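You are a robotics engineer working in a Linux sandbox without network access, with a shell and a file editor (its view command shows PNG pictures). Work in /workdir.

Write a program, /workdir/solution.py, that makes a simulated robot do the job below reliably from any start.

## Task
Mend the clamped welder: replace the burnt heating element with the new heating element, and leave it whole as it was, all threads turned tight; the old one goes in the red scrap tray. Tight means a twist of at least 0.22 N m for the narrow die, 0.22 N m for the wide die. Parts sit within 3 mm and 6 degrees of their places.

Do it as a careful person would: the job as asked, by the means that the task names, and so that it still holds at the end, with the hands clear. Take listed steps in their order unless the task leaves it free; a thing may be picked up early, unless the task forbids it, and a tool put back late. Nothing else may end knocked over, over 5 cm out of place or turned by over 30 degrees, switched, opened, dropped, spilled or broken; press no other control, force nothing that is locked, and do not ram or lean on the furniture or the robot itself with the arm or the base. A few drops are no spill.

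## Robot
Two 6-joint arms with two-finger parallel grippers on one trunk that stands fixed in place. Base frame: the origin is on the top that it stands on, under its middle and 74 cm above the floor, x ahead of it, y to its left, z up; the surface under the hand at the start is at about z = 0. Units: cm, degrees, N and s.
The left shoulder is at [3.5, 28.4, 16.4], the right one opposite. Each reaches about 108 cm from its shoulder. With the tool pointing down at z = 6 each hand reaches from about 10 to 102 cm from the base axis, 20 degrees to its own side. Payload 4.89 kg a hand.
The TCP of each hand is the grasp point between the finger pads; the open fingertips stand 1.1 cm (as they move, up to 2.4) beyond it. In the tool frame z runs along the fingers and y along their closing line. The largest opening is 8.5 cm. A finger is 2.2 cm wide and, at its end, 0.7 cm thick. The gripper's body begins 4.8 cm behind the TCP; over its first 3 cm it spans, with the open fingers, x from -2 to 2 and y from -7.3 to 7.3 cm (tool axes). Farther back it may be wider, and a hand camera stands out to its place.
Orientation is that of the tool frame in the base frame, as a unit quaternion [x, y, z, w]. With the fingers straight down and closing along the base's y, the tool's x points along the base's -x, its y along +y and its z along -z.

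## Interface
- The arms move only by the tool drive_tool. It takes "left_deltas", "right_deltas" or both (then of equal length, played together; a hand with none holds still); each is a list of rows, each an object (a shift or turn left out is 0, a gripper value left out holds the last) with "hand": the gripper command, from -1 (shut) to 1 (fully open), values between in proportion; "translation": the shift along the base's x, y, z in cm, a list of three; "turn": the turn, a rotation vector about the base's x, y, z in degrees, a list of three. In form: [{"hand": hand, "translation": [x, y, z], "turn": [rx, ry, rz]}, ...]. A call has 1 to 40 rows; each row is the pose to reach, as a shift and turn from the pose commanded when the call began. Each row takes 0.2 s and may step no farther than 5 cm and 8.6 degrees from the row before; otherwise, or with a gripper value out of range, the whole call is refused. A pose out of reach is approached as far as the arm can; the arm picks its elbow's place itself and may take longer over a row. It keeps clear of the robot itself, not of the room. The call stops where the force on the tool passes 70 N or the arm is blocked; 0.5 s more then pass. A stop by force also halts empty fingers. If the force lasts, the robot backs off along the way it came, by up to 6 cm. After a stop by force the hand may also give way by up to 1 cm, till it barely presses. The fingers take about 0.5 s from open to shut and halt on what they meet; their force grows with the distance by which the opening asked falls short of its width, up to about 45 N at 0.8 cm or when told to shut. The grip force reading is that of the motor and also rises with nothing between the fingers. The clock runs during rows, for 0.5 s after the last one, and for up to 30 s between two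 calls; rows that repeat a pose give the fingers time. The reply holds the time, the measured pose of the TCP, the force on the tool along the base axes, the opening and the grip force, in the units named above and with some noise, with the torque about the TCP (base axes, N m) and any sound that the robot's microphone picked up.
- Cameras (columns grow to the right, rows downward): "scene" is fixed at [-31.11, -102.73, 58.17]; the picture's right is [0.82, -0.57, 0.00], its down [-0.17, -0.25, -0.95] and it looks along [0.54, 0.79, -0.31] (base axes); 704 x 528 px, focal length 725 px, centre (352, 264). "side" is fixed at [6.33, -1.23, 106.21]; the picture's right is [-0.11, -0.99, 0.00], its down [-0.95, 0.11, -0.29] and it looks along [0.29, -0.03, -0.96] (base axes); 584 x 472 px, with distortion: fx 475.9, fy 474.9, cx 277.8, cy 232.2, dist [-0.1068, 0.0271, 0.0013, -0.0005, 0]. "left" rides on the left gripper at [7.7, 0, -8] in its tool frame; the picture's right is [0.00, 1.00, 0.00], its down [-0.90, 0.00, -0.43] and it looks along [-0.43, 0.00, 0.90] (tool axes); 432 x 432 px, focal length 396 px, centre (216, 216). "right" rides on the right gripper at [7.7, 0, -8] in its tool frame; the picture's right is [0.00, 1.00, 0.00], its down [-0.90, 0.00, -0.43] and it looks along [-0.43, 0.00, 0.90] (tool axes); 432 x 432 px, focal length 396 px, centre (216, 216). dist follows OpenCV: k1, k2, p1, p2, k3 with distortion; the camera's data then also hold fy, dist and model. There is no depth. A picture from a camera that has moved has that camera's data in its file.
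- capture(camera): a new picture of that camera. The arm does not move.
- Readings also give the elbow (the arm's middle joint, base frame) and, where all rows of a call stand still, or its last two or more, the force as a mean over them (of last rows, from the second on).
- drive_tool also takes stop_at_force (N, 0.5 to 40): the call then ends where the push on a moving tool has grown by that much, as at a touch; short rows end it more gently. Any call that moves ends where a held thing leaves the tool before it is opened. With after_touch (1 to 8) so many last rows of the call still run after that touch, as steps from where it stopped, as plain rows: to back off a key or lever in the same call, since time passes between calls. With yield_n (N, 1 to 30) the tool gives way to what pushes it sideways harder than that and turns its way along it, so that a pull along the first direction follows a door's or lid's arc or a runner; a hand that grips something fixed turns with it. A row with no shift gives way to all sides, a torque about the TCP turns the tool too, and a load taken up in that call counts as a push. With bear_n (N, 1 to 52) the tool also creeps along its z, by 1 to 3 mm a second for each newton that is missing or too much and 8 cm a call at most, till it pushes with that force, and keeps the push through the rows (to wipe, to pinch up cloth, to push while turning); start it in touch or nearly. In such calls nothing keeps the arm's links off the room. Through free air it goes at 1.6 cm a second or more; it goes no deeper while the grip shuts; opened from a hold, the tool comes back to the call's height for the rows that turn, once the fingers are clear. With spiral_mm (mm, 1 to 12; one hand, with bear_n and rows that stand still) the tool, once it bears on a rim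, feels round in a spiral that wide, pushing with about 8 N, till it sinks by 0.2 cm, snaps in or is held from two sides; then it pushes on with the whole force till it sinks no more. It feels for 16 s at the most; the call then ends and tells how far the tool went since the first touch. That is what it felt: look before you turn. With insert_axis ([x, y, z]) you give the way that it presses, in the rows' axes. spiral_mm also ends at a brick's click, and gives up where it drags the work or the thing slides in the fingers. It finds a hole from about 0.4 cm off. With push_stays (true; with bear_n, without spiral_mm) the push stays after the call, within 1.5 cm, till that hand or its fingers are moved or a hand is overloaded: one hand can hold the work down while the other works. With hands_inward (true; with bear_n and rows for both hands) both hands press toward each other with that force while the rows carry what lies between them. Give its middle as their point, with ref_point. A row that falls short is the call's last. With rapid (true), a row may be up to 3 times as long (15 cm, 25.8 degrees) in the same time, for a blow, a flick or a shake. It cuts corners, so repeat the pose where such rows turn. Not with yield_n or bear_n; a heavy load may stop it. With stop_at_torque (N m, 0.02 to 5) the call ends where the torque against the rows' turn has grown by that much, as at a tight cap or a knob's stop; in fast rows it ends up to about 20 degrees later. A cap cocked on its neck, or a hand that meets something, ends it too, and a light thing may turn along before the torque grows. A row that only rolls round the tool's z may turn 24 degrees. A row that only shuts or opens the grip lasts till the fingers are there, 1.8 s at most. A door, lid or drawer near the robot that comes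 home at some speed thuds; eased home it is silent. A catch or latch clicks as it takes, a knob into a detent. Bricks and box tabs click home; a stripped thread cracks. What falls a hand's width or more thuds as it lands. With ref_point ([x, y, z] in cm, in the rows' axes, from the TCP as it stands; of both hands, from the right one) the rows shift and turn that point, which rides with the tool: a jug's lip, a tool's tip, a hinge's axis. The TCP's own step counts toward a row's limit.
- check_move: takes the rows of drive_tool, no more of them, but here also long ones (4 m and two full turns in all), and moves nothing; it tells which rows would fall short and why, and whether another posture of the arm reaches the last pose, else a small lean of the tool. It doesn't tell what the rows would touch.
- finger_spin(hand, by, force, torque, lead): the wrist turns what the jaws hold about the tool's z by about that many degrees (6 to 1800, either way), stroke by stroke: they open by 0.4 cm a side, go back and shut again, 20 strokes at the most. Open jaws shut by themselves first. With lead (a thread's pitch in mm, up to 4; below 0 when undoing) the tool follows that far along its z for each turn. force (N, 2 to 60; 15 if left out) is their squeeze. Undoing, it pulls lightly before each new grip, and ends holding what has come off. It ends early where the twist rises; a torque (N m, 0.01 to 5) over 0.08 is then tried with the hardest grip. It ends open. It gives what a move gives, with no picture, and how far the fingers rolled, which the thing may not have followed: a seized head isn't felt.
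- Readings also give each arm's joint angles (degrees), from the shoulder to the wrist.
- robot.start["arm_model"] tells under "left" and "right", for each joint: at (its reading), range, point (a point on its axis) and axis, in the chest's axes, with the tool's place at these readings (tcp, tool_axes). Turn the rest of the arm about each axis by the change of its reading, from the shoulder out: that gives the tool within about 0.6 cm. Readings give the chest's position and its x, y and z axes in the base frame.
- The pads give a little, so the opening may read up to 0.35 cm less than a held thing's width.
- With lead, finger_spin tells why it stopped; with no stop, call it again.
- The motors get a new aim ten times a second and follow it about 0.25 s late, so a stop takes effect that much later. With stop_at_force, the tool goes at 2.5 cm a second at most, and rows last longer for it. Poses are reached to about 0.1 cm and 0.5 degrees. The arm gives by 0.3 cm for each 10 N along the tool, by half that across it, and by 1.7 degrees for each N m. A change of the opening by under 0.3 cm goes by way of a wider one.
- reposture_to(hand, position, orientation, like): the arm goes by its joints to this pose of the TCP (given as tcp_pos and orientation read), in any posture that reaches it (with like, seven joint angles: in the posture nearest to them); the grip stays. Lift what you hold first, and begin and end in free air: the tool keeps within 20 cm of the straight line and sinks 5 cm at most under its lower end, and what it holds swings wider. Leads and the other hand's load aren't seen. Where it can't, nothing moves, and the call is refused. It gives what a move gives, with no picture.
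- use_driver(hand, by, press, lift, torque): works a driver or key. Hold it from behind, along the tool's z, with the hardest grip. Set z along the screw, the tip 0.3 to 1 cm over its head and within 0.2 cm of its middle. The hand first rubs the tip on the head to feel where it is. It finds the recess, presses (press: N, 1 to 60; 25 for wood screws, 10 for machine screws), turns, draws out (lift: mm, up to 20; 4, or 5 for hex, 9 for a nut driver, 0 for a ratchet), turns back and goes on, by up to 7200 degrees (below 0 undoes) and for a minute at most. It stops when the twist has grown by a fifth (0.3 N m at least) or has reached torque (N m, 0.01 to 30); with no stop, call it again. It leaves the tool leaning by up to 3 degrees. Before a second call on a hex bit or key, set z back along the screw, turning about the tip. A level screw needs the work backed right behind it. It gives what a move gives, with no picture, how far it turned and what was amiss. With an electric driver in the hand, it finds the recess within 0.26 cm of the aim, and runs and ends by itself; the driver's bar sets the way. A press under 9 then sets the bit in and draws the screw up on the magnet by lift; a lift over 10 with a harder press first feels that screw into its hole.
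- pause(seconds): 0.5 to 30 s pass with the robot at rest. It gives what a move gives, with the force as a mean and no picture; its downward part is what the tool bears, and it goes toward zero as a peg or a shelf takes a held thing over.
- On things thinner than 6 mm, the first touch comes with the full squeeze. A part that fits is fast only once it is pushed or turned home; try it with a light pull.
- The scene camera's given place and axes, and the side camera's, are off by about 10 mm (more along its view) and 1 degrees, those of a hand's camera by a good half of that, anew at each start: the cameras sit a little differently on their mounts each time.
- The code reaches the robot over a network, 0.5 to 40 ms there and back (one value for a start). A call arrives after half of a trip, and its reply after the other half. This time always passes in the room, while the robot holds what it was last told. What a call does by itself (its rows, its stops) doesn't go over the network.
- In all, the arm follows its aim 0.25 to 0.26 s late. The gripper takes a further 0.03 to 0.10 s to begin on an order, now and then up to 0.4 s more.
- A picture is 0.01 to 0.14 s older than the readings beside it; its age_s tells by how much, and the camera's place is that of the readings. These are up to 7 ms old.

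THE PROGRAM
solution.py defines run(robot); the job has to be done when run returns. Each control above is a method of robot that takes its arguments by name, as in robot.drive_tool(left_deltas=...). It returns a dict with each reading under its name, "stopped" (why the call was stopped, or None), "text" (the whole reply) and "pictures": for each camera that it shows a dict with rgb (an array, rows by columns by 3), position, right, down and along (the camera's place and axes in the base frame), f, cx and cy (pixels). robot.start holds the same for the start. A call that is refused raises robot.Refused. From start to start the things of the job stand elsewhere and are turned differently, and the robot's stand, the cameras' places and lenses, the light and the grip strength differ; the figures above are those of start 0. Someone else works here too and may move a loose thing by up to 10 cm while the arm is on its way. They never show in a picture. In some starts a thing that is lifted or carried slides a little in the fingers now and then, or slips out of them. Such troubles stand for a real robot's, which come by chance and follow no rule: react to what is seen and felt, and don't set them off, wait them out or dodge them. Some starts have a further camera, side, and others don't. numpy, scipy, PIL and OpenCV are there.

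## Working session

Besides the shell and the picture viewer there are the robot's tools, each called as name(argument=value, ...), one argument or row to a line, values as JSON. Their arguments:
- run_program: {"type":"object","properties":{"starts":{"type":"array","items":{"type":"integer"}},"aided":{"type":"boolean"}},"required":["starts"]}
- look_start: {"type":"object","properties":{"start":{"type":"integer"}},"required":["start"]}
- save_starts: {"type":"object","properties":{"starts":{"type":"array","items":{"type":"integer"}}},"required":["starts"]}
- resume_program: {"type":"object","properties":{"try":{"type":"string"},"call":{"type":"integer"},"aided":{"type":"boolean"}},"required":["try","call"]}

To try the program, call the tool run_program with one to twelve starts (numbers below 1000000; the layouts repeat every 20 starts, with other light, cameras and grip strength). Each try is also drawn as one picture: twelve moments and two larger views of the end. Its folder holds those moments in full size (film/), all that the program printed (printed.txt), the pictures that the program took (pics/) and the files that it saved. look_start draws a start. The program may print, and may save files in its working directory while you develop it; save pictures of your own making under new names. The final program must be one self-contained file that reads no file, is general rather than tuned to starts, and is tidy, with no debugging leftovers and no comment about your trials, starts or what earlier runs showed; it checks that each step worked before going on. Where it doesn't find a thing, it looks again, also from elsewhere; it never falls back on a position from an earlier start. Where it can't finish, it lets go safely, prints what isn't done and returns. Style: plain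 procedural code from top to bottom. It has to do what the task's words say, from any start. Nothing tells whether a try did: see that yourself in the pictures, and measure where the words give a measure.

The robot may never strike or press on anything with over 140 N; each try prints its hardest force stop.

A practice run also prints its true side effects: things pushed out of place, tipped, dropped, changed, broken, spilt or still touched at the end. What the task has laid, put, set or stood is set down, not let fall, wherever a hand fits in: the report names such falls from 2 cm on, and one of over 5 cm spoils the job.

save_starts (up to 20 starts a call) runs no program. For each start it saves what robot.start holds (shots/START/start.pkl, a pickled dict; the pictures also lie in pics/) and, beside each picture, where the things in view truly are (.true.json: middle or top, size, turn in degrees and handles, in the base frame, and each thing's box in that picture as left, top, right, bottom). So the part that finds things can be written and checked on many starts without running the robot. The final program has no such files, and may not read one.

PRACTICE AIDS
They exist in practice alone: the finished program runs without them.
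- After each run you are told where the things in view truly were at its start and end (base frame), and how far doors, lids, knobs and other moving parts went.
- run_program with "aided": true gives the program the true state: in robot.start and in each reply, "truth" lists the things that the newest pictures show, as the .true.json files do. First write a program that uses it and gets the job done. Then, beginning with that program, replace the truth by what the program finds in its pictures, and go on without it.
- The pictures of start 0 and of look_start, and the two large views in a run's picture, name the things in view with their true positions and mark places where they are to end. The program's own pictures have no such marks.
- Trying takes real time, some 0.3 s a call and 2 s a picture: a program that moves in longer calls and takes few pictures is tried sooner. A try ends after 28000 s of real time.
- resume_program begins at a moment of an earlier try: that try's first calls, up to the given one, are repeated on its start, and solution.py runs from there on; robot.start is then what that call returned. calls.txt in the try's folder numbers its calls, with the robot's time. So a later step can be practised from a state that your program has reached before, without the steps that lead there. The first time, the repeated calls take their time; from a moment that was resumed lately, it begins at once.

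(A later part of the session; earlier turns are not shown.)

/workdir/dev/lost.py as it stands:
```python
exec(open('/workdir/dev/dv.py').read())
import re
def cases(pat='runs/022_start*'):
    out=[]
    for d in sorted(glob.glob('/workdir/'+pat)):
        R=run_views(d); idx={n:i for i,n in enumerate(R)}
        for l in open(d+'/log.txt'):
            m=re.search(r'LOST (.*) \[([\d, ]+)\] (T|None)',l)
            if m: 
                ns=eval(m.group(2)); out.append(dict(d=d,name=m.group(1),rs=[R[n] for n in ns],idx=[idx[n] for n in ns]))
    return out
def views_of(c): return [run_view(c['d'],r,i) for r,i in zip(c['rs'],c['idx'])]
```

```bash
cd /workdir; cat src/55_gripping.py
```

```text
# ---------------------------------------------------------------- choosing grips and places

MAP_CELLS, MAP_CELL = 220, 0.5
STEEPEST = math.cos(math.radians(58))
LONG_ENDS = {UPPER: (7, -5.2), NEW: (FLANGE,)}


def usual_grip(name):
    """The tool's pose in the part's frame for the grip that fits it: across its width, from above."""
    x, tips = PARTS[name].grip
    return frame((x, 0, tips + tip_reach(PARTS[name].size[1]))) @ TOOL_DOWN


def end_grip(name, x, z, pitch):
    """The tool's pose in a long part's frame for a grip across it at (x, z), pitched towards its far end."""
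    pads = frame((0.55, 0, 0.6 - tip_reach(PARTS[name].size[1])))
    return upright(x, 0, z, 180 * (x > 0)) @ frame(turn=(0, pitch, 0)) @ pads


def easing(name, x):
    """The tool's way, seen from a long part's place, for easing it down by its end x from standing on its far end."""
    length = PARTS[name].size[0] / 2 + abs(x)
    return [frame((1.15 * np.sign(x) * (along - length), 0, rise)) @ end_grip(name, x, 0.8, 180 - lean)
            for (along, rise), lean in zip(arc(0, 0, length, 90, 0, 19), np.linspace(50, 0, 19))]


def hold(name, pose, grip, width, up=UP, usual=False, skew=0.0, way=()):
    """A way to take a part that lies at pose.

    grip: the tool in the part's frame; width: between the fingers; up: the direction of the part that is to point up
    when it is laid down; skew: how far askew the fingers meet it; way: the tool's way for turning it over.
    """
    return SimpleNamespace(name=name, pose=pose, grip=grip, width=width, up=up, usual=usual, skew=skew, way=way,
                           opening=min(WIDEST, width + 1.25 + abs(skew) / 25))


def usual_hold(name, pose, rise=0.0):
    return hold(name, pose, raised(usual_grip(name), rise), PARTS[name].size[1], usual=True)


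def same_looking(name, pose):
    """The poses in which a part looks as it does in this one, the least turned first."""
    if PARTS[name].symmetry:
        return [pose @ upright(0, 0, 0, turn) for turn in range(0, 360, PARTS[name].symmetry)]
    if 10 < tilt_of(pose) < 170:
        pose = pose @ upright(0, 0, 0, math.degrees(math.atan2(pose[2, 1], pose[2, 0])))
    return [pose @ upright(0, 0, 0, turn) for turn in sorted(range(-180, 180, 20), key=abs)]


def approaches():
    """Poses of the fingertips in the frame of a pinch, how far askew they meet it, and what speaks against each."""
    pitch, flip, skew, aside, depth = np.array(list(product(
        range(0, 360, 5), (0, 180), (0, -12, 12, -24, 24), (-0.8, -0.4, 0, 0.4, 0.8), (0.15, 0.5, 0.9, 1.4)))).T
    poses = np.tile(np.eye(4), (len(pitch), 1, 1))
    poses[:, :3, :3] = Rotation.from_euler("YZX", np.c_[pitch, flip, skew], degrees=True).as_matrix()
    poses[:, :3, 3] = aside[:, None] * poses[:, :3, 0] + depth[:, None] * poses[:, :3, 2]
    return poses, skew, 0.15 * np.abs(skew) + np.abs(aside) + 1.5 * np.abs(depth - 0.9)


def lowest(points, directions):
    """The least height of the points for each of many directions that may be up."""
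    return (directions @ points[ConvexHull(points).vertices].T).min(1)


def layings(name, grips, hand):
    """For each grip, the best way to lay the part down: what speaks against it, and the direction to point up.

    Upright is best.  A part that can't get there in one go is laid on a side, and righted with the next grip.
    """
    thing, ups, costs = PARTS[name], [], []
    for face, tilt in product([*np.eye(3), *-np.eye(3)], (0, 0.3, 0.7, 1.2)):
        height = np.abs(face) @ thing.size
        if height > 2 * thing.size.min():
            continue
        up = unit(face - tilt * grips[:, :3, 2])
        up_for_tool = np.einsum("ni,nij->nj", up, grips[:, :3, :3])
        level = (up * grips[:, :3, 3]).sum(1)
        floor = np.minimum(lowest(thing.bulk, up), level + lowest(hand, up_for_tool))
        drop = up @ thing.middle - floor - height / 2
        settles = np.linalg.norm((up - np.outer(up @ face, face)) / thing.size, axis=1) < 0.5 * (up @ face) / height
        clear = level + lowest(hand[hand[:, 2] < -2], up_for_tool) > floor + 1.0
        rank = 1 - (abs(face[2]) if name == PORCELAIN else face[2]) + 0.3 * abs(face[1])
        cost = 12 * rank + 3 * drop + 4 * (1 + up_for_tool[:, 2])
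        costs.append(np.where(settles & clear & (drop < 2.8) & (-up_for_tool[:, 2] > STEEPEST), cost, np.inf))
        ups.append(up)
    return np.min(costs, axis=0), np.array(ups)[np.argmin(costs, axis=0), np.arange(len(grips))]


def holds(job, name):
    """All ways to take a loose part, with what speaks against each, in that order."""
    thing, poses = PARTS[name], same_looking(name, job.places[name])
    if tilt_of(poses[0]) < 30:
        rises = np.arange(0, min(1.1, thing.size[2] - thing.grip[1] - 0.4), 0.25)
        for rise, (number, pose) in product(rises, enumerate(poses)):
            yield 0.05 * number + 4 * rise - 10, usual_hold(name, pose, rise)
    if tilt_of(poses[0]) > 140:
        for lean, x in product((55, 45), LONG_ENDS.get(name, ())):
            grip = end_grip(name, x, thing.size[2] - 0.95, lean)
            yield -lean / 5, hold(name, poses[0], grip, thing.size[1], -UP, way=easing(name, x))
    tips, skews, faults = approaches()
    found = []
    for pose, (middle, width) in product(poses[:1] if thing.symmetry else poses, thing.pinches):
        hand = hand_points(width + 1.25)
        grips = middle @ tips @ frame((0, 0, -tip_reach(width)))
        tools = pose @ grips
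        free = (-tools[:, 2, 2] > STEEPEST) & (tools[:, 2, 3] + lowest(hand, tools[:, 2, :3]) > job.table)
        costs, ups = layings(name, grips[free], hand)
        costs += faults[free] + 4 * (1 + tools[free, 2, 2]) + 0.2 * np.linalg.norm(middle[:3, 3] - thing.middle)
        found += zip(costs, repeat(pose), grips[free], repeat(width), ups, skews[free])
    for cost, pose, grip, width, up, skew in sorted(found, key=lambda entry: entry[0]):
        if cost < math.inf:
            yield cost, hold(name, pose, grip, width, up, skew=skew)


def room_round(job, points, solids):
    return min(points[:, 2].min() - job.table, clearance(points, solids).min())


def choose_hold(job, name):
    """The best way to take a loose part that has room, is in reach and isn't like one that has failed, if any."""
    solids = surroundings(job, name)
    with_itself = solids + posed(PARTS[name].shape, job.places[name])["solids"]
    usable = []
    for cost, option in holds(job, name):
        if usable and cost > usable[0][0]:
            best = usable.pop(0)[1]
            if reachable(job, best.pose @ best.grip):
                return best
        tool = option.pose @ option.grip
        if not arm_has_room(job, tool):
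            continue
        room = room_round(job, carry(tool, hand_points(option.opening)), with_itself)
        if room > 0.08 and room_round(job, carry(tool, hand_points(option.width)), solids) > 0.08:
            failures = sum(alike(tool, failed, 1.5, 25) for failed in job.failed)
            usable.append((cost + 6 * max(0, 0.4 - room) + 14 * failures, option))
            usable.sort(key=lambda entry: entry[0])
    return usable[0][1] if usable else None


def choose_push(job, name):
    """For a part with no room for a grip: the pose of the shut fingers beside it, and a push that gains room."""
    thing, solids = PARTS[name], surroundings(job, name)
    shape, middle = posed(thing.shape, job.places[name]), carry(job.places[name], thing.middle)
    points, pushes = shape["edges"][::5, 0], []
    for (point, _, *normals), length in product(shape["edges"][::len(points) // 40 + 1], (4, 7)):
        side, top = sorted(normals, key=lambda normal: abs(normal[2]))
        if abs(side[2]) < 0.4 and top[2] > -0.2:
            push = -length * unit(side * (1, 1, 0))
            rooms = np.array([clearance(points + share * push, solids) for share in np.linspace(0, 1, 13)])
            jam = (np.minimum(rooms[0], 0.5) - rooms).max() + in_leaflet(job, points + push)
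            lever = abs(np.cross(point - middle, side)[2])
            pushes.append((4 * jam + 0.1 * (length + lever) - rooms[-1].min(), point, push))
    for _, point, push in sorted(pushes, key=lambda entry: entry[0]):
        tip = at_height(frame(point - 1.4 * unit(push)), max(job.table + 0.3, point[2] - 0.6 * thing.size[2]))
        for lean, yaw in product([(0, 0, 0), (0, 25, 0), (25, 0, 0), (-25, 0, 0), (0, 45, 0)], range(0, 360, 90)):
            heading = upright(0, 0, 0, math.degrees(math.atan2(push[1], push[0])) + yaw)
            tool = backed_off(tip @ heading @ frame(turn=lean) @ TOOL_DOWN, tip_reach(0))
            hand = carry(tool, hand_points(0))
            room = min(room_round(job, hand, solids + shape["solids"]), room_round(job, hand + push, solids))
            if room > 0.08 and reachable(job, tool) and reachable(job, frame(push) @ tool):
                return tool, push
    raise Setback(f"there is no room to get at the {name}")


def way_out(job):
    """The shortest slide after which a held part and the hand can rise without catching under something."""
    solids = surroundings(job, job.held)
    load = carry(job.places[job.held], PARTS[job.held].shape["edges"][::5, 0])
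    points = np.r_[load, carry(job.tool, hand_points(job.gap))]

    def cost(slide):
        shifts = np.r_[np.linspace(0, slide, 5)[1:], slide + np.outer(np.arange(0.5, 4, 0.5), UP)]
        return 0.03 * np.linalg.norm(slide) - min(0.3, *[clearance(points + shift, solids).min() for shift in shifts])

    slides = [(x, y, 0.5) for radius in (1, 2, 3, 4, 5) for x, y in arc(0, 0, radius, 0, 330, 12)]
    return min([0.5 * UP, *slides], key=cost)


def rests(held):
    """The poses in which a part may be laid down on a point of the table, its length along x first."""
    across = np.eye(3)[0 if abs(held.up[1]) > 0.9 else 1]
    ahead = unit(np.cross(across, held.up))
    rest = np.eye(4)
    rest[:3, :3] = ahead, np.cross(held.up, ahead), held.up
    rest = rest @ frame(-PARTS[held.name].middle)
    points = np.r_[PARTS[held.name].bulk, carry(held.grip, hand_points(held.width))]
    rest = raised(rest, -carry(rest, points)[:, 2].min())
    return [upright(0, 0, 0, yaw) @ rest for yaw in ([0] if held.usual else [0, 180, 90, -90])]


def in_leaflet(job, points):
    """Whether a point may be in the leaflet, which leans back from somewhere behind the welder."""
    x, y, z = carry(inverse(job.welder), points).T
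    rows, columns = np.clip(np.int32([y, x] / np.float32(MAP_CELL)) + MAP_CELLS // 2, 0, MAP_CELLS - 1)
    return ((y > 7 + 0.7 * z) & ~job.bare[rows, columns]).any()


def can_lay(job, held, place, margin):
    """Whether the arm can lay a part down in this pose, with this margin round the hand."""
    hand = carry(raised(place @ held.grip, 0.6), hand_points(held.opening))
    return (clearance(hand, surroundings(job, held.name)).min() > margin and not in_leaflet(job, hand)
            and all(reachable(job, place @ grip) for grip in held.way[::3] or [held.grip]))


def map_table(job):
    """Marks, on a grid in the welder's frame, where the first pictures show the colour of the bare table."""
    grid = level_grid((0, 0), MAP_CELLS, MAP_CELL, 0.0)
    layers = [resample(view, job.mount, carry(job.welder, grid), cv2.blur(view["rgb"], (5, 5))) for view in job.survey]
    colours, seen = map(np.array, zip(*layers))
    hues = colours / (colours.sum(3, keepdims=True) + 10.0)
    beside_welder = seen & (np.abs(grid[..., 1]) > 6) & (np.abs(grid[..., 1]) < 13)
    covered = seen & (np.linalg.norm(hues - np.median(hues[beside_welder], axis=0), axis=3) > 0.018)
    job.bare = seen.any(0) & ~ndimage.binary_opening(covered.any(0), np.ones((2, 2)))


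def free_spot(job, held):
    """A pose for a part on the bare table, near its seat and with room for the hand round it."""
    grid = level_grid((0, 0), MAP_CELLS, MAP_CELL, 0.0)
    x, y, _ = carry(job.welder, grid).transpose(2, 0, 1)
    empty = job.bare & ~((np.abs(grid[..., 0] - 10.5) < 19.5) & (np.abs(grid[..., 1]) < 5))
    taken = [*job.places.items(), *job.spots.items()] if held.usual else job.places.items()
    for name, pose in [entry for entry in taken if entry[0] != held.name]:
        outline = carry(inverse(job.welder) @ pose, PARTS[name].bulk)[:, :2] / MAP_CELL + MAP_CELLS // 2
        empty &= cv2.fillConvexPoly(np.ones(empty.shape, np.uint8), cv2.convexHull(np.int32(outline.round())), 0) > 0

    def room(length, width):
        return ndimage.minimum_filter(empty, (int(width / MAP_CELL) | 1, int(length / MAP_CELL) | 1), mode="constant")

    options = []
    for number, rest in enumerate(rests(held)):
        length, width, _ = np.ptp(carry(rest, PARTS[held.name].bulk), axis=0)
        costs = np.linalg.norm(grid - PARTS[held.name].seat[:3, 3] + (0, 12, 0), axis=2) + 8 * number
        costs += 1.5 * np.maximum(36 - np.hypot(x - SHOULDER[0], y - SHOULDER[1]), 0) + np.maximum(16 - x, 0)
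        costs += 12 * ~room(length + 5, width + 8) + 12 * ~room(length + 14, width + 8) * (not held.usual)
        costs += sum(20 * (np.hypot(x - failed[0, 3], y - failed[1, 3]) < 6) for failed in job.failed_spots)
        costs += 100 * ~room(length + 2.5, width + 5.5)
        fits = room(length + 1, width + 3) & (x > 7.5) & (np.hypot(x, y) > 14.5) & (y > -25) & (grid[..., 0] > -45)
        options += zip(costs[fits], grid[fits], repeat(number), repeat(rest))
    tried = []
    for _, spot, number, rest in sorted(options, key=lambda entry: entry[0]):
        if all(math.dist((*spot, 9 * number), other) > 2.5 for other in tried):
            tried.append((*spot, 9 * number))
            if can_lay(job, held, job.welder @ frame(spot) @ rest, 0.8):
                return job.welder @ frame(spot) @ rest
    raise Setback(f"there is no room for the {held.name} on the table")
```

```bash
cd /workdir; cat src/60_job.py
```

```text
# ---------------------------------------------------------------- handling the parts

STROKE = 2 * 164
THREAD_PITCH, THREAD_LENGTH = 0.125, 0.8
STROKE_RISE = THREAD_PITCH * STROKE / 360
TIGHT = 0.40
TRIES = 10
NUDGES = [(0, 0), (0, 0), (-0.1, 0), (0.1, 0), (0, 0.08), (0, -0.08), (-0.2, 0), (0.2, 0)]
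RUBS = {NEW: 7, UPPER: 12}


def is_seated(job, name, distance=0.25, angle=3.0):
    seat = seat_of(job, name)
    return alike(facing_like(name, job.places[name], seat), seat, distance, angle)


def on_stud(job, name):
    off = inverse(seat_of(job, name)) @ job.places[name]
    return name in (NARROW, WIDE) and np.linalg.norm(off[:2, 3]) < 0.4 and off[2, 3] < 1.2 and tilt_of(off) < 8


def regrip_die(job, name, tool, wrist):
    """Lets the die go, rolls the wrist to an end of its range and grips it again."""
    width = PARTS[name].size[1]
    open_to(job, width + 1.2)
    roll(job, wrist - job.wrist)
    go(job, at_wrist(tool, wrist_angle(job.tool)))
    shut_on(job, name, width, inverse(usual_grip(name)))


def unscrew(job, name):
    """Turns a die off its stud, stroke by stroke, until it follows a light pull."""
    tool = job.places[name] @ usual_grip(name)
    for stroke in range(14):
        regrip_die(job, name, raised(tool, stroke * STROKE_RISE), -STROKE / 2)
        roll(job, STROKE, STROKE_RISE)
        if not feel(job, (0, 0, 1.2), 10, 0.15):
            job.strokes[name] = max(job.strokes.get(name, 0), stroke + 1)
            return
    raise Setback(f"the {name} doesn't come off")


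def release(job):
    open_to(job, job.held_width + 1.1)
    go(job, backed_off(job.tool, 6))
    open_to(job, WIDEST)


def push_clear(job, name):
    """Pushes a part, with the shut fingertips, to where there is room to grip it."""
    tool, push = choose_push(job, name)
    travel(job, backed_off(tool, 6))
    confirm(job, name, job.places[name], snap(job), job.views.pop(name, ()))
    open_to(job, 0)
    if not feel(job, (tool - job.tool)[:3, 3], 5, 0.4):
        feel(job, push, 10, 0.4)
        go(job, frame(-0.5 * unit(push)) @ job.tool)


def pick(job, name):
    """Grips a part where it lies and lifts it free."""
    fitted = is_seated(job, name, 0.4, 4) or on_stud(job, name)
    seat = at_height(seat_of(job, name), job.places[name][2, 3])
    job.hold = held = usual_hold(name, seat) if fitted else choose_hold(job, name)
    if held is None:
        push_clear(job, name)
        raise Setback(f"the {name} had to be pushed clear")
    job.failed.append(held.pose @ held.grip)
    open_to(job, WIDEST)
    travel(job, backed_off(held.pose @ held.grip, 6))
    seen = confirm(job, name, held.pose, snap(job), job.views.pop(name, ()))
    job.places[name] = seat if fitted else seen
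    tool = job.places[name] @ held.grip

    open_to(job, held.opening)
    go(job, backed_off(tool, 4))
    if feel(job, tool[:3, 3] - job.tool[:3, 3], 8, 0.4):
        short = apart(job.tool, tool)[0]
        if short > min(0.8, PARTS[name].size[2] / 2.5):
            raise Setback(f"something is in the way of the fingers at the {name}")
        tool = backed_off(tool, short)
    if on_stud(job, name):
        unscrew(job, name)
    else:
        settle(job, tool, 0.08)
        in_hand = inverse(job.tool) @ job.places[name]
        in_hand[1, 3] = inverse(held.grip)[1, 3]
        shut_on(job, name, held.width, in_hand, 0.4 + abs(held.skew) / 25)
    start = job.tool
    caught = not fitted and feel(job, way_out(job), 20, 0.4)
    if caught or feel(job, UP * max((over_everything(job, job.tool) - job.tool)[2, 3], 0.2), 35, 0.4):
        feel(job, (start - job.tool)[:3, 3] - 0.1 * UP, 35, 0.4)
        release(job)
        raise Setback(f"the {name} doesn't come free")
    job.failed.pop()


def lower(job, place, force):
    """Lowers the held part, slowly at the last, until it bears on something.  Returns its height over the place."""
    way = (place - job.places[job.held])[2, 3]
    touched = feel(job, (0, 0, min(way + 0.6, -0.1)), force, 0.3) or feel(job, (0, 0, -2.2), force, 0.1)
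    return (job.places[job.held] - place)[2, 3] if touched else -math.inf


def set_down(job, place):
    """Carries the held part over a place and lowers it until it stands there.  Tells whether that worked."""
    name, exact = job.held, job.hold.usual
    transport(job, place)
    if exact:
        measure_in_hand(job)
        transport(job, place)
    if abs(lower(job, place, 3.5)) > (0.5 if exact else 1.5):
        return False
    release(job)
    job.places[name] = confirm(job, name, place, snap(job)) if exact else place
    return True


def park(job):
    """Sets the held part down on a free spot of the table."""
    name = job.held
    for _ in range(3):
        job.failed_spots.append(free_spot(job, job.hold))
        if set_down(job, job.failed_spots[-1]):
            job.spots[name] = job.failed_spots.pop()
            return
    raise Setback(f"the {name} can't be set down")


def turn_over(job):
    """Stands a long part, held upside down by an end, on its far end and eases it down onto its right side."""
    name, way = job.held, job.hold.way
    place = free_spot(job, hold(name, job.hold.pose, way[-1], job.hold.width, way=way))
    above = at_height(place @ way[0], job.table + HIGH + PARTS[name].size[0])
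    travel(job, frame((*(job.welder - above)[:2, 3], 0)) @ above)
    go(job, above)
    feel(job, -(HIGH + 4) * UP, 3, 0.4)
    rises = np.linspace((job.tool - place @ way[0])[2, 3], 0, len(way))
    if not drive(job, rows_through(job.tool, map(raised, place @ way, rises)), stop_at_force=35):
        raise Setback(f"the {name} doesn't turn over")
    release(job)
    job.places[name] = place


def scrap(job):
    """Lays the held element into the tray."""
    name, tray = job.held, facing_like(SCRAP, job.places[SCRAP], job.welder)
    for rest, shift in product(rests(job.hold)[:2], (0, 1.2, -1.2)):
        rest = frame((shift, 0, TRAY_FLOOR)) @ rest
        if can_lay(job, job.hold, on_table(job, tray) @ rest, 0.1):
            transport(job, on_table(job, tray) @ rest)
            job.places[SCRAP] = tray = confirm(job, SCRAP, tray, snap(job), job.views.pop(SCRAP, ()))
            if set_down(job, on_table(job, tray) @ rest):
                return
    raise Setback(f"the {name} doesn't go into the tray")


def hover(job, place):
    """Brings the held part exactly over a place, allowing for how it sits in the fingers."""
    transport(job, place)
    measure_in_hand(job)
    settle(job, over_everything(job, place @ inverse(job.in_hand)), 0.035)


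def rub_home(job, push):
    """Wiggles the held part under a push, so that the element's tubes drop into the grooves."""
    rows = [{"translation": [0.13 * math.cos(a), 0.13 * math.sin(a), 0], "turn": [0, 0, 0.7 * math.sin(2 * a + 1)]}
            for a in np.radians(range(0, 1080, 45))]
    drive(job, rows + [{"translation": [0, 0, 0]}] * 2, bear_n=push)


def fit_part(job):
    """Lowers the held part into its seat, and checks there that it sits right; the guard has to snap in."""
    name = job.held
    seat = seat_of(job, name)
    for x, y in NUDGES:
        hover(job, seat @ upright(x, y, 0))
        if abs(lower(job, seat, PARTS[name].push)) < 0.6 and name in RUBS:
            rub_home(job, RUBS[name])
        low_enough = (job.places[name] - seat)[2, 3] < (0.33 if name == NEW else 0.2)
        if low_enough and (name != GUARD or "snap" in job.reply["text"]):
            break
    else:
        raise Setback(f"the {name} doesn't go into its seat")
    release(job)
    job.places[name] = confirm(job, name, seat, snap(job))
    if not is_seated(job, name):
        raise Setback(f"the {name} doesn't sit right")


def twist(job):
    """The torque with which the hand turns a die on."""
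    return job.reply["left_wrist_torque"][2]


def screw_on(job):
    """Starts the held die on its stud, runs it down and turns it tight."""
    name = job.held
    seat = seat_of(job, name)
    for x, y in NUDGES:
        hover(job, at_wrist(seat @ upright(x, y, 0) @ usual_grip(name), STROKE / 2) @ inverse(usual_grip(name)))
        if np.linalg.norm(job.in_hand[:2, 3]) > 0.3 or tilt_of(job.in_hand @ TOOL_DOWN) > 3:
            raise Setback(f"the {name} sits askew in the fingers")
        lower(job, raised(seat, THREAD_LENGTH), 5)
        height = job.places[name][2, 3]
        drive(job, [{"translation": [0, 0, -0.15]}])
        roll(job, -STROKE, -STROKE_RISE)
        if feel(job, (0, 0, 1.0), 10, 0.1):
            break
    else:
        raise Setback(f"the {name} doesn't take the thread")

    tool = at_height(seat, height) @ usual_grip(name)
    for stroke in range(1, 14):
        regrip_die(job, name, raised(tool, -stroke * STROKE_RISE), STROKE / 2)
        if stroke < job.strokes[name] - 1:
            ran = roll(job, -STROKE, -STROKE_RISE, stop_at_torque=0.2)
        else:
            ran = roll(job, 40 - STROKE, -STROKE_RISE, step=8, stop_at_torque=0.12)
        while not ran and twist(job) < TIGHT and job.wrist > 2 - WRIST_RANGE:
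            drive(job, [{"turn": [0, 0, -2.5]}] * 2)
        if twist(job) >= TIGHT:
            break
    else:
        raise Setback(f"the {name} doesn't get tight")
    print(f"{name}: tight at {twist(job):.2f} N m")
    release(job)
    job.places[name] = seat


def lower_and_release(job):
    feel(job, (0, 0, job.table - job.tool[2, 3]), 5, 0.4)
    release(job)


def let_go(job):
    """Empties the hand in the safest way that works, and brings it upright over the welder."""
    if job.held:
        job.hold = hold(job.held, job.hold.pose, inverse(job.in_hand), job.hold.width, job.hold.up)
        in_place = on_stud(job, job.held) or is_seated(job, job.held, 0.6, 6)
        for way in [release] if in_place else [park, park, park, lower_and_release, release]:
            if job.held:
                with suppress(Setback):
                    way(job)
    with suppress(Setback):
        go(job, backed_off(job.tool, 4), aloft(job, backed_off(job.tool, 4)))
        if job.welder is not None:
            go(job, raised(job.welder, 2 * HIGH) @ TOOL_DOWN)


def move_part(job, name, put, *sought):
    """Finds the sought things, picks a part and puts it with the given step.

    A part that can't be taken with its usual grip is first laid on the table; after a setback all is sought anew.
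    """
    for attempt in range(TRIES):
        try:
            for thing in dict.fromkeys([*sought, name] if attempt else sought):
                locate(job, thing)
            if is_scrapped(job, name, job.places[name]):
                return
            pick(job, name)
            if job.hold.usual or put is scrap:
                put(job)
                return
            (turn_over if job.hold.way else park)(job)
        except Setback as setback:
            print(f"setback: {setback}")
            let_go(job)
    raise Setback(f"too many setbacks with the {name}")


# ---------------------------------------------------------------- the job

def prepare(job):
    stow_right_arm(job)
    find_welder(job)
    map_table(job)
    for name in (NARROW, WIDE, GUARD, UPPER, PORCELAIN, BURNT):
        job.places[name] = seat_of(job, name)
    for name in (SCRAP, NEW):
        note_from_survey(job, name)
    for name in (UPPER, GUARD, PORCELAIN, WIDE, NARROW):
        job.spots[name] = free_spot(job, usual_hold(name, job.places[name]))


def new_job(robot):
    """All that is known of the arm, the held part and the things on the table."""
    job = SimpleNamespace(
        robot=robot, chance=np.random.default_rng(0), mount=np.eye(4), grey=None, survey=[], views={},
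        welder=None, table=0.0, bare=None, places={}, spots={}, strokes={}, failed=[], failed_spots=[],
        held=None, hold=None, held_width=0.0, in_hand=np.eye(4))
    read(job, robot.start)
    job.camera_in_tool = inverse(job.tool) @ make_view(robot.start["pictures"]["left"], job.tool, job.gap)["camera"]
    return job


def run(robot):
    job = new_job(robot)
    steps = [("find the welder", prepare, ())]
    steps += [(f"take off the {name}", move_part, (name, park)) for name in (NARROW, WIDE, GUARD, UPPER, PORCELAIN)]
    steps += [(f"put the {BURNT} in the tray", move_part, (BURNT, scrap, SCRAP)),
              (f"fit the {NEW}", move_part, (NEW, fit_part, NEW))]
    steps += [(f"fit the {name}", move_part, (name, fit_part)) for name in (PORCELAIN, UPPER, GUARD)]
    steps += [(f"screw on the {name}", move_part, (name, screw_on)) for name in (WIDE, NARROW)]
    for number, (title, step, arguments) in enumerate(steps):
        try:
            step(job, *arguments)
        except (Setback, robot.Refused) as setback:
            print(f"Stopped: {setback}. Not done: " + "; ".join(title for title, _, _ in steps[number:]) + ".")
            let_go(job)
            return
    go(job, raised(job.tool, 12))
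    print("The welder is mended.")
```

```bash
cd /workdir; cat dev/t76.py; echo ------; cat dev/mkres.py; echo ------; cat dev/footer.py; echo -----; cat dev/ed.py; cat dev/ev.sh; cat dev/lg.sh; cat dev/x3.py
```

```text
exec(open('/workdir/dev/off.py').read())
def reachable(job,t):
    x,y=t[:2,3]
    return arm_has_room(job,t) and math.dist((x,y),(6,42))>26 and y>-29 and math.hypot(x,y)>12
for d,n,name in (('034_start140',257,UPPER),('034_start144',344,PORCELAIN)):
    d='/workdir/runs/'+d; R=list(run_views(d).values()); r=[q for q in R if q['n']<=n][-1]; job=offjob(d,r)
    job.survey=[run_view(d,R[i],i) for i in range(3)]; map_table(job)
    t=time.time(); tool,push=choose_push(job,name)
    print(name,job.places[name][:3,3],yaw_of(job.places[name]),carry(tool,tip_reach(0)*UP),yaw_of(tool@TOOL_DOWN),tilt_of(tool@TOOL_DOWN),push,time.time()-t)
------
# usage: mkres.py rundir call 'python statements using job'  -> builds solution.py for a resumed run
exec(open('/workdir/dev/off.py').read())
import base64, zlib, os
d, n, code = '/workdir/' + sys.argv[1], int(sys.argv[2]), sys.argv[3]
R = list(run_views(d).values()); r = [q for q in R if q['n'] <= n][-1]
job = offjob(d, r); job.survey = [run_view(d, R[i], i) for i in range(3)]; map_table(job)
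st = dict(welder=job.welder, mount=job.mount, table=job.table, places=job.places, grey=job.grey, bare=job.bare)
blob = base64.b64encode(zlib.compress(pickle.dumps(st))).decode()
open('/tmp/xr.py', 'w').write('''
import base64, zlib
def _run(robot):
    robot.start = {**robot.start, "pictures": robot.capture(camera="left")["pictures"]}; job = new_job(robot)
    job.__dict__.update(_pk.loads(zlib.decompress(base64.b64decode(%r)))); job.strokes = {NARROW: 7, WIDE: 7}
''' % blob + ''.join('    ' + l + '\n' for l in code.split('\n')))
os.system('/workdir/dev/build.sh /tmp/xr.py')
------


# ---- development logging
import pickle as _pk, time as _time, traceback as _tb
_L = open('log.txt', 'w'); _REC = []; _S = dict(n=0, truth={}, clock=0)
np.set_printoptions(precision=2, suppress=True, linewidth=220)
def _log(*a): print('%4d %6.1f' % (_S['n'], _S['clock']), *a, file=_L, flush=True)
_print = print
def print(*a, **k):
    if 'file' in k: return _print(*a, **k)
    _log('PRINT', *a)
    if 'tight at' not in str(a[0]): _print(*a)
def _ps(p): return '%s y%.1f t%.1f' % (p[:3, 3], yaw_of(p), tilt_of(p))
def _tr(name):
    t = _S['truth'].get('red scrap tray' if name == SCRAP else name)
    return t and 'T %s y%s t%s z%s' % (t['centre'], t['yaw'], t['tilt'], t['foot_top_z'])
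class _Proxy:
    def __init__(s, r): s.r = r; s.start = r.start; s.Refused = r.Refused
    def __getattr__(s, k):
        def f(**a):
            _S['n'] += 1
            r = getattr(s.r, k)(**a); _S['clock'] = r.get('clock', _S['clock'])
            if k == 'capture': _S['truth'] = {t['name']: t for t in r.get('truth') or [] if 'centre' in t}
            if k == 'check_move': _log('check', r['text'][:160].replace('\n', ' '))
            if k == 'drive_tool':
                rows = a.get('left_deltas') or [{}]; h = [l for l in r['text'].split('\n') if l.startswith('heard')]
                _log('  .', len(rows), {q: np.round(v, 2).tolist() for q, v in rows[-1].items()}, {q: v for q, v in a.items() if 'deltas' not in q}, r['left_tcp_pos'], 'F', r['left_ft_force'], 'T', r['left_wrist_torque'], 'g', r['left_finger_gap'], r['left_finger_force'], 'j', r['left_joint angles'][-1], (r['stopped'] or '')[:90], *h)
            return r
        return f
def _wrap(name, after):
    g = globals()[name]
    def f(*a, **k):
        try: out = g(*a, **k)
        except Setback as e: _log(name, 'RAISED', e); raise
        after(out, *a, **k); return out
    globals()[name] = f
def _snap(v, job):
    v['n'] = _S['n']; import inspect
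    _REC.append(dict(n=_S['n'], tool=job.tool, gap=job.gap, held=job.held, in_hand=job.in_hand, truth=_S['truth'], mount=job.mount, welder=job.welder, places=dict(job.places), stack=[f.function for f in inspect.stack(0)[2:12] if f.function != 'f']))
    _pk.dump(_REC, open('rec.pkl', 'wb'))
_wrap('snap', _snap)
_wrap('best_fit', lambda o, job, sh, st, vs, *a: len(vs) != 4 and _log('    fit', len(st), [v['n'] for v in vs], _ps(o[0]), '%.2f' % o[1]))
_wrap('find_welder', lambda o, job: _log('WELDER', _ps(job.welder), job.mount[:3, 3], turn_of(job.mount), _tr(UPPER)))
_wrap('confirm', lambda o, job, name, pose, *a: _log('CONFIRM', name, _ps(o), 'd', (inverse(pose) @ o)[:3, 3], _tr(name)))
_wrap('locate', lambda o, job, name: _log('LOCATE', name, _ps(job.places[name]), _tr(name)))
_wrap('recognise', lambda o, job, name, vs, *a: _log('RECOG', name, [v['n'] for v in vs], _ps(o.pose), '%.2f %.0f' % (o.score, o.evidence)))
_wrap('sight', lambda o, job, name, *a: _log('SEEN', name, _ps(o.pose), '%.2f %.0f' % (o.score, o.evidence)))
def _inh(o, job):
    d = usual_grip(job.held) @ job.in_hand
    _log('INHAND', job.held, d[:3, 3], turn_of(d), _ps(job.tool @ job.in_hand), _tr(job.held))
_wrap('measure_in_hand', _inh)
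_wrap('free_spot', lambda o, job, h, *a: _log('SPOT', h.name, _ps(o), 'tool', _ps(o @ h.grip @ TOOL_DOWN)))
_wrap('choose_push', lambda o, job, name: _log('DRAG', name, _ps(o[0] @ TOOL_DOWN), o[1]))
_wrap('choose_hold', lambda o, job, name: o and _log('GRIP', name, o.usual, 'w', o.width, 'skew', o.skew, 'up', o.up, 'tool', _ps(o.pose @ o.grip @ TOOL_DOWN)))
_wrap('feel', lambda o, job, *a: job.held and _log('FEEL', job.held, o, _ps(job.places[job.held]), 'seat', (inverse(seat_of(job, job.held)) @ job.places[job.held])[:3, 3]))
_wrap('move_part', lambda o, job, name, put, *a: _log('DONE', name, put.__name__))
_run = run
def run(robot):
    try: _run(_Proxy(robot))
    except Exception: _log(_tb.format_exc()); _print('CRASH', _tb.format_exc()[-300:])
    _print('t=%.0f' % _S['clock'])
-----
def sub(f, a, b):
    import glob
    f=glob.glob('/workdir/src/%s*'%f)[0]; s=open(f).read(); assert s.count(a)==1, (f,s.count(a),a); open(f,'w').write(s.replace(a,b))
#!/bin/bash
# dev/ev.sh rundir : key events
grep -v "  \. \|    fit\| check \|FEEL\|INHAND\|SEEN" $1/log.txt | awk -v a=${2:-0} -v b=${3:-99999} '($1>=a && $1<=b)' | grep -v "CONFIRM.*d \[ *-\?0\.[01].* -\?0\.[01].* -\?0\.[01]" | sed 's/  */ /g; s/heating element//' | cut -c1-${4:-190}
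#!/bin/bash
# dev/lg.sh rundir from to  : compact log lines with drive calls
awk -v a=$2 -v b=$3 '($1>=a && $1<=b)' $1/log.txt | grep -v '    fit' | sed "s/'translation'/t/; s/'turn'/r/; s/stopped in row/S/; s/(left hand): //; s/the force on the tool changed by as much as was asked/touch/; s/'stop_at_force'/saf/; s/ {} / /" | cut -c1-${4:-210}

# ---- forced drops: DROPS = chance per first carry of each step
import random as _rd
_H = dict(arm=None, left=0, p=globals().get('DROPS', 1.0), only=globals().get('ONLY'))
_mp0, _drive0, _tp0 = move_part, drive, transport
def move_part(job, name, put, *a):
    _rd.seed(float(job.mount[0, 3]) + len(name) + 7 * len(put.__name__) + ord(name[0]))
    _H['left'] = _rd.random() < _H['p'] and (not _H['only'] or name in _H['only'])
    _H['arm'] = None
    _H['dist'] = _rd.uniform(-1, 10); _H['back'] = put not in (park, scrap)
    return _mp0(job, name, put, *a)
def transport(job, place):
    if _H['left']: _H['left'] = False; _H['arm'] = seat_of(job, job.held)[:2, 3]
    return _tp0(job, place)
def drive(job, rows, **o):
    if _H['arm'] is not None and job.held and not o and 'translation' in rows[0]:
        at = [(frame(job.tool[:3, 3] + r['translation'], r.get('turn', (0, 0, 0))) @ frame(-job.tool[:3, 3]) @ job.tool @ job.in_hand)[:2, 3] for r in rows]
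        d = [np.linalg.norm(p - _H['arm']) for p in at]
        k = next((i for i, x in enumerate(d) if (x <= max(_H['dist'], 0.5) if _H['back'] else x >= _H['dist'])), None)
        if k is not None:
            _H['arm'] = None
            rows = [dict(r) for r in rows[:k + 3]]
            rows[k]['hand'] = min(1, 2 * (job.gap + 0.9) / WIDEST - 1)
            name, job.held = job.held, None
            _drive0(job, rows); job.held = name
            _log('DROP', name, 'at %.1f' % d[k])
            rows = [{'hand': -1.0}]
    return _drive0(job, rows, **o)
_p1 = print
def print(*a, **k):
    if 'file' not in k and str(a[0]).startswith('setback'): _log('PRINT', *a)
    else: _p1(*a, **k)
```

```bash
cd /workdir; cat src/50_finding.py; cat runs/043_start214/printed.txt
```

```text
# ---------------------------------------------------------------- finding things

COARSE = [8, 8, 6, 6, 4, 4, 4, 3, 3, 3, 2, 2, 1.5, 1, 1]
FINE = [4, 4, 3, 3, 2, 2, 1.5, 1, 1]
LEVEL = [1, 1, 0.1, 0.5, 0.5, 5]
LOOSE = [1, 1, 1, 15, 15, 15]
CLAMPED = [0.3, 0.2, 0.02, 0.3, 0.5, 0.3]
SLIDING = [0.5, 0.2, 0.5, 0.3, 3, 0.3]
SURVEY = [(34, 32), (34, 9), (34, -14)]
FARTHER = [(40, 37), (24, 38), (22, 16), (40, 10), (24, -8)]
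SIDES = [(8, 0, 25), (-3, 0, 0), (0, 90, 0), (6, 45, 20), (5, -90, 0), (2, -160, 15), (-2, -90, -15), (7, -90, 25)]
SURE, PLAUSIBLE = 0.55, 0.38


def snap(job):
    return make_view(job.robot.capture(camera="left")["pictures"]["left"], job.tool, job.gap)


def viewpoint(job, point, distance, yaw=0.0, lean=25.0):
    """The tool's pose for a picture of a point from this distance; at a lean of 25 the camera looks straight down."""
    tool = upright(0, 0, 0, yaw) @ frame(turn=(0, lean, 0)) @ TOOL_DOWN
    tool[:3, 3] = np.array(point) - carry(tool @ job.camera_in_tool, (0, 0, distance))
    return off_the_wall(job, tool, np.array(point))


def looks(job, tools):
    """Pictures from these poses, one after the other, leaving out those that the arm doesn't get to."""
    for tool in tools:
        with suppress(Setback):
            travel(job, tool)
            drive(job, [{"translation": [0, 0, 0]}])
            yield snap(job)


def overhead(job, spots):
    return looks(job, [viewpoint(job, (x, y, job.table), 50) for x, y in spots])


def look_round(job, point, distance, count):
    """So many pictures of a point from different sides, as far as the arm gets there."""
    point = np.minimum(point, job.welder[:3, 3] + (8, 38, 9))
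    tools = [viewpoint(job, point, distance, yaw, lean)
             for yaw, lean in [(0, 25), (0, 0), (-90, 0), (90, 0), (-160, 10), (-45, 10), (0, 40), (-90, 25)]]
    return list(islice(looks(job, (tool for tool in tools if reachable(job, tool))), count))


def best_fit(job, shape, starts, views, spread, reaches, screens=()):
    fits = [fit(shape, start, views, job.mount, spread, reaches, screens=screens) for start in starts]
    pose, _, score = max(fits, key=lambda found: found[2])
    return pose, score


def find_welder(job):
    """Finds the welder and, from pictures all round it, how the camera really sits on the hand."""
    for spots in (SURVEY, FARTHER):
        surveyed = list(overhead(job, spots))
        job.survey += surveyed
        starts = [start for view in surveyed
                  for start in search(WELDER, np.eye(4), view, job.mount, view["middle"], 3, 2, cells=400)]
        fits = [fit(WELDER, start, surveyed, job.mount, [2, 2, 1, 0.01, 0.01, 3], COARSE, 0.3) for start in starts]
        rough, _, score = max(fits, key=lambda found: found[2], default=(None, None, 0))
        if score < PLAUSIBLE:
            continue
        views = list(looks(job, [viewpoint(job, carry(rough, (x, 0, 5)), 25, yaw, lean) for x, yaw, lean in SIDES]))
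        spread = [2, 2, 0.5, 0.01, 0.01, 3]
        pose, mount, _ = fit(WELDER, rough, views + surveyed, job.mount, spread, [20, 20, 16, 16, 12, 12] + COARSE, 0.6)
        pose, mount, score = fit(WELDER, pose, views + surveyed, mount, spread, FINE, 0.6)
        if score > SURE and len(views) > 4:
            job.welder, job.mount, job.table = pose, mount, pose[2, 3]
            tints = on_skin(job, WIDE, seat_of(job, WIDE), views, [view["tints"] for view in views])
            job.grey = np.median(tints, axis=0)
            return
    raise Setback("the welder wasn't found")


def seat_of(job, name):
    return job.welder @ PARTS[name].seat


def on_table(job, pose):
    return upright(*pose[:2, 3], job.table, yaw_of(pose))


def likeness(job, name, view):
    """How well each pixel has the colour of a thing."""
    tint = PARTS[name].tint
    leeway = np.array([0.05 + 0.2 * abs(tint[0]), 0.05 + 0.15 * abs(tint[0]), 0.8 if name == SCRAP else 0.4])
    return np.exp(-0.5 * (((view["tints"] - job.grey - tint) / leeway) ** 2).sum(2)).astype(np.float32)


def on_skin(job, name, pose, views, images):
    """The values of an image of each view at points just inside a thing's outline."""
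    found = [resample(view, job.mount, carry(pose, [PARTS[name].skin]), image) for view, image in zip(views, images)]
    return np.concatenate([values[seen] for values, seen in found])


def is_scrapped(job, name, pose):
    """Whether this is the burnt element, lying in the tray."""
    if name != BURNT or SCRAP not in job.places:
        return False
    return (np.abs(carry(inverse(job.places[SCRAP]) @ pose, PARTS[name].skin)) < (12.3, 4.8, 2.8)).all()


def colour_fits(job, name, pose, views):
    """Whether a thing has its own colour at this pose; in the tray the element takes on the red."""
    values = on_skin(job, name, pose, views, [likeness(job, name, view) for view in views])
    return len(values) > 0 and values.mean() > 0.2 or is_scrapped(job, name, pose)


def facing_like(name, pose, model):
    """Of the poses that look the same for this thing, the one nearest in yaw to model."""
    symmetry = PARTS[name].symmetry
    turn = yaw_of(inverse(pose) @ model)
    return pose @ upright(0, 0, 0, symmetry * round(turn / symmetry) if symmetry else turn)


def outline_guesses(job, name, views, middle):
    """Poses at which a thing may lie flat round the point middle, or nearly flat, judged by its outline."""
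    thing, view = PARTS[name], views[0]
    postures, variants = [np.eye(4)], [(0, 0)]
    if thing.shape is ELEMENT:
        postures, variants = [frame((0, 0, 0.7))], [(-0.7, 0), (0.7, 0), (0, 15), (0, -15)]
    elif name in (NARROW, WIDE, GUARD):
        postures.append(frame((-thing.size[2] / 2, 0, thing.size[0] / 2), (0, 90, 0)))
    guesses, yaw_step = [], 3 if thing.size[0] > 10 else 6
    for posture in postures:
        for place in search(thing.shape, raised(posture, job.table), view, job.mount, middle, yaw_step, 4):
            ray = view["camera"][:3, 3] - place[:3, 3]
            starts = [frame(ray * rise / ray[2]) @ place @ frame(turn=(tilt, 0, 0)) for rise, tilt in variants]
            spread = LEVEL if name == SCRAP else [2, 2, 2, 15, 10, 10]
            guesses.append(best_fit(job, thing.shape, starts, views, spread, COARSE, surroundings(job, name))[0])
    return guesses


def evidence_for(job, name, pose, views, screens=()):
    """How much speaks for a thing lying at this pose; unlike the score, it grows with all that shows of it."""
    return sum((match_edges(PARTS[name].shape, pose, view, job.mount, 1, screens)[4] - 0.45).sum() for view in views)


def rate(job, name, start, views):
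    """A thing's pose fitted from a start, with its score and the evidence for it."""
    thing, solids = PARTS[name], surroundings(job, name)
    pose, score = best_fit(job, thing.shape, [start], views, LEVEL if name == SCRAP else LOOSE, FINE, solids)
    points = carry(pose, thing.shape["edges"][:, 0])
    sunk = points[:, 2].min() < job.table - (0.5 if len(views) > 1 else 2)
    inside = clearance(points, solids).min() < -0.6 or clearance(carry(pose, [thing.middle]), solids)[0] < -0.4
    if sunk or inside and len(views) > 1 and name != SCRAP or not colour_fits(job, name, pose, views):
        return SimpleNamespace(pose=pose, score=0.0, evidence=-math.inf)
    return SimpleNamespace(pose=pose, score=score, evidence=evidence_for(job, name, pose, views, solids))


def best_rated(job, name, starts, views):
    return max((rate(job, name, start, views) for start in starts), key=lambda found: found.evidence)


def sight(job, name, view):
    """Where a single picture from high up shows a thing most likely."""
    return best_rated(job, name, outline_guesses(job, name, [view], view["middle"]), [view])


def recognise(job, name, views, last):
    """Where pictures from several sides show a thing that was last seen at this pose and may lie anyhow by now."""
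    thing = PARTS[name]
    starts = [last, *outline_guesses(job, name, views, last[:2, 3])]
    if name == SCRAP:
        return best_rated(job, name, starts, views)
    colours, solids = [likeness(job, name, view) for view in views], surroundings(job, name)
    starts += [seat_of(job, name), *swarm(thing, last, views, job.mount, colours, solids, job.table, job.chance)]
    twists = [frame(thing.middle, sign * 35 * axis / thing.radii) @ frame(-thing.middle)
              for axis in np.eye(3) for sign in (-1, 1)]
    for _ in range(3):
        best = best_rated(job, name, starts, views)
        starts = [best.pose @ change for change in (np.eye(4), thing.twin, *twists)]
    return best


def locate(job, name):
    """Finds a loose thing: first where it last was, then from high over the rest of the table."""
    found = []

    def look_at(guess):
        for _ in range(3):
            views = look_round(job, (*guess[:2, 3], job.table + 2), 34, 4)
            if len(views) < 2:
                return
            best = recognise(job, name, views, guess)
            found.append((best, views))
            if best.score < PLAUSIBLE or math.dist(best.pose[:2, 3], guess[:2, 3]) < (12 if best.score > SURE else 5):
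                return
            guess = best.pose

    open_to(job, WIDEST)
    if name in job.places:
        look_at(job.places[name])
    for place in SURVEY + FARTHER:
        if any(best.score > SURE for best, _ in found):
            break
        for view in overhead(job, [place]):
            seen = sight(job, name, view)
            if seen.score > PLAUSIBLE and seen.pose[0, 3] < job.welder[0, 3] + 25:
                look_at(seen.pose)
    found = [entry for entry in found if entry[0].score > PLAUSIBLE]
    if not found:
        raise Setback(f"the {name} wasn't found")
    best, job.views[name] = max(found, key=lambda entry: entry[0].evidence)
    job.places[name] = facing_like(name, best.pose, job.places.get(name, job.welder))


def note_from_survey(job, name):
    """Notes where a thing lies if the first pictures show it."""
    seen = max((sight(job, name, view) for view in job.survey), key=lambda found: found.evidence)
    if seen.score > PLAUSIBLE:
        job.places[name] = facing_like(name, seen.pose, job.welder)


def confirm(job, name, pose, view, earlier=()):
    """Checks in a close picture that a thing lies at about this pose, and returns its exact pose."""
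    spread = [0.5, 0.5, 0.5, 5, 5, 3] if earlier else LEVEL
    screens = surroundings(job, name)
    starts = [pose @ frame((x, y, 0)) for x, y in [(0, 0), (0.3, 0), (-0.3, 0), (0, 0.3), (0, -0.3)]]
    found, score = best_fit(job, PARTS[name].shape, starts, [view, *earlier], spread, COARSE, screens)
    if earlier:
        score = best_fit(job, PARTS[name].shape, [found], [view], LEVEL, FINE[4:], screens)[1]
    if score < PLAUSIBLE or apart(found, pose)[0] > 1.0 or name == SCRAP and not colour_fits(job, name, found, [view]):
        raise Setback(f"the {name} isn't where it was")
    return facing_like(name, found, pose)


def measure_in_hand(job):
    """Measures how the held part sits in the fingers, where it can slide and swing between the pads."""
    name, expected = job.held, job.tool @ job.in_hand
    shape, view = PARTS[name].shape, snap(job)
    pose, _, score = fit(shape, expected, [view], job.mount, CLAMPED, COARSE)
    changes = [frame((x, 0, z)) for x, z in [(-0.4, 0), (0.4, 0), (0, -0.4), (0, 0.4), (0, 0.8)]]
    changes += [frame(1.5 * UP, (0, swing, 0)) @ frame(-1.5 * UP) for swing in (-42, -28, -15, -6, 6, 15, 28, 42)]
    starts = [job.tool @ change @ job.in_hand for change in changes]
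    fits = [fit(shape, start, [view], job.mount, SLIDING, [12, 12] + COARSE) for start in starts]
    slid, _, slid_score = max(fits, key=lambda found: evidence_for(job, name, found[0], [view]))
    if slid_score > score + 0.06:
        pose, score = slid, slid_score
    seen = score > (0.46 if shape is ELEMENT else 0.35)
    if seen:
        job.places[name] = facing_like(name, pose, expected)
        job.in_hand = inverse(job.tool) @ job.places[name]
    if not seen or tilt_of(job.in_hand @ TOOL_DOWN) > 12:
        raise Setback(f"the {name} has shifted in the fingers")
setback: the wide die slipped out of the fingers
setback: the upper half plate slipped out of the fingers
setback: the upper half plate had to be pushed clear
setback: the upper half plate had to be pushed clear
setback: the upper half plate had to be pushed clear
setback: the upper half plate had to be pushed clear
setback: the upper half plate had to be pushed clear
setback: the upper half plate had to be pushed clear
setback: the upper half plate had to be pushed clear
setback: the upper half plate had to be pushed clear
setback: the upper half plate had to be pushed clear
Stopped: too many setbacks with the upper half plate. Not done: take off the upper half plate; take off the porcelain bridge; put the burnt heating element in the tray; fit the new heating element; fit the porcelain bridge; fit the upper half plate; fit the terminal guard; screw on the wide die; screw on the narrow die.
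```

```bash
cd /workdir; cat dev/off.py | head -60; dev/ev.sh runs/043_start214 2>/dev/null | head -5; dev/ev.sh runs/045_start214 | head -40
```

```text
exec(open('/workdir/dev/lost.py').read())
for _f in ['40_motion','50_finding','55_gripping','60_job']: exec(open('/workdir/src/%s.py'%_f).read())
cv2.setNumThreads(1)
_G={}
def offjob(d,r,keep=lambda o,p:True):
    job=SimpleNamespace(welder=r['welder'],mount=r['mount'],table=r['welder'][2,3],places={o:p for o,p in r['places'].items() if keep(o,p)},chance=np.random.default_rng(0),held=None,failed=[],spots={},gap=8.5,tool=r['tool'])
    if d not in _G:
        R=list(run_views(d).values()); V=[run_view(d,R[i],i) for i in range(3,11)]
        _G[d]=np.median(on_skin(job,WIDE,seat_of(job,WIDE),V,[v['tints'] for v in V]),0)
    job.grey=_G[d]; return job
 18 576.0 RECOG upper half plate [5, 9, 13, 18] [32.34 -3.47 0.65] y-90.3 t10.2 0.76 453
 18 576.0 LOCATE upper half plate [32.34 -3.47 0.65] y-90.3 t10.2 T [32.2, -3.5, 1.2] y-90.0 t12 z[0.0, 2.4]
 20 576.0 DRAG upper half plate [31.94 6.43 3.47] y-90.3 t0.0 [-0.02 -4. 0. ]
 23 611.3 CONFIRM upper half plate [32.32 -3.47 0.63] y-90.2 t10.4 d [-0. -0.02 -0.01] T [32.2, -3.5, 1.2] y-90.0 t12 z[0.0, 2.4]
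 27 622.8 PRINT setback: the upper half plate had to be pushed clear
 47 646.1 RECOG upper half plate [34, 38, 42, 47] [31.85 -7.4 0.55] y-90.3 t7.6 0.79 489
 47 646.1 LOCATE upper half plate [31.85 -7.4 0.55] y-90.3 t7.6 T [31.8, -7.4, 1.1] y-90.0 t9 z[0.0, 2.2]
 49 646.1 DRAG upper half plate [ 31.44 -17.3 3.36] y89.7 t0.0 [0.02 4. 0. ]
 51 675.2 CONFIRM upper half plate [31.87 -7.4 0.55] y-90.3 t7.9 d [-0. 0.02 -0. ] T [31.8, -7.4, 1.1] y-90.0 t9 z[0.0, 2.2]
 55 684.9 PRINT setback: the upper half plate had to be pushed clear
 76 713.0 RECOG upper half plate [63, 67, 71, 76] [31.85 -7.21 0.58] y-90.2 t8.0 0.78 471
 76 713.0 LOCATE upper half plate [31.85 -7.21 0.58] y-90.2 t8.0 T [31.8, -7.3, 1.1] y-90.0 t9 z[0.0, 2.2]
 78 713.0 DRAG upper half plate [ 31.47 -17.11 3.42] y89.8 t0.0 [ 0.01 4. -0. ]
 80 738.1 CONFIRM upper half plate [31.87 -7.22 0.57] y-90.1 t8.2 d [ 0. 0.01 -0.01] T [31.8, -7.3, 1.1] y-90.0 t9 z[0.0, 2.2]
 84 749.5 PRINT setback: the upper half plate had to be pushed clear
 87 757.0 move_part RAISED too many setbacks with the upper half plate
 87 757.0 Traceback (most recent call last):
```

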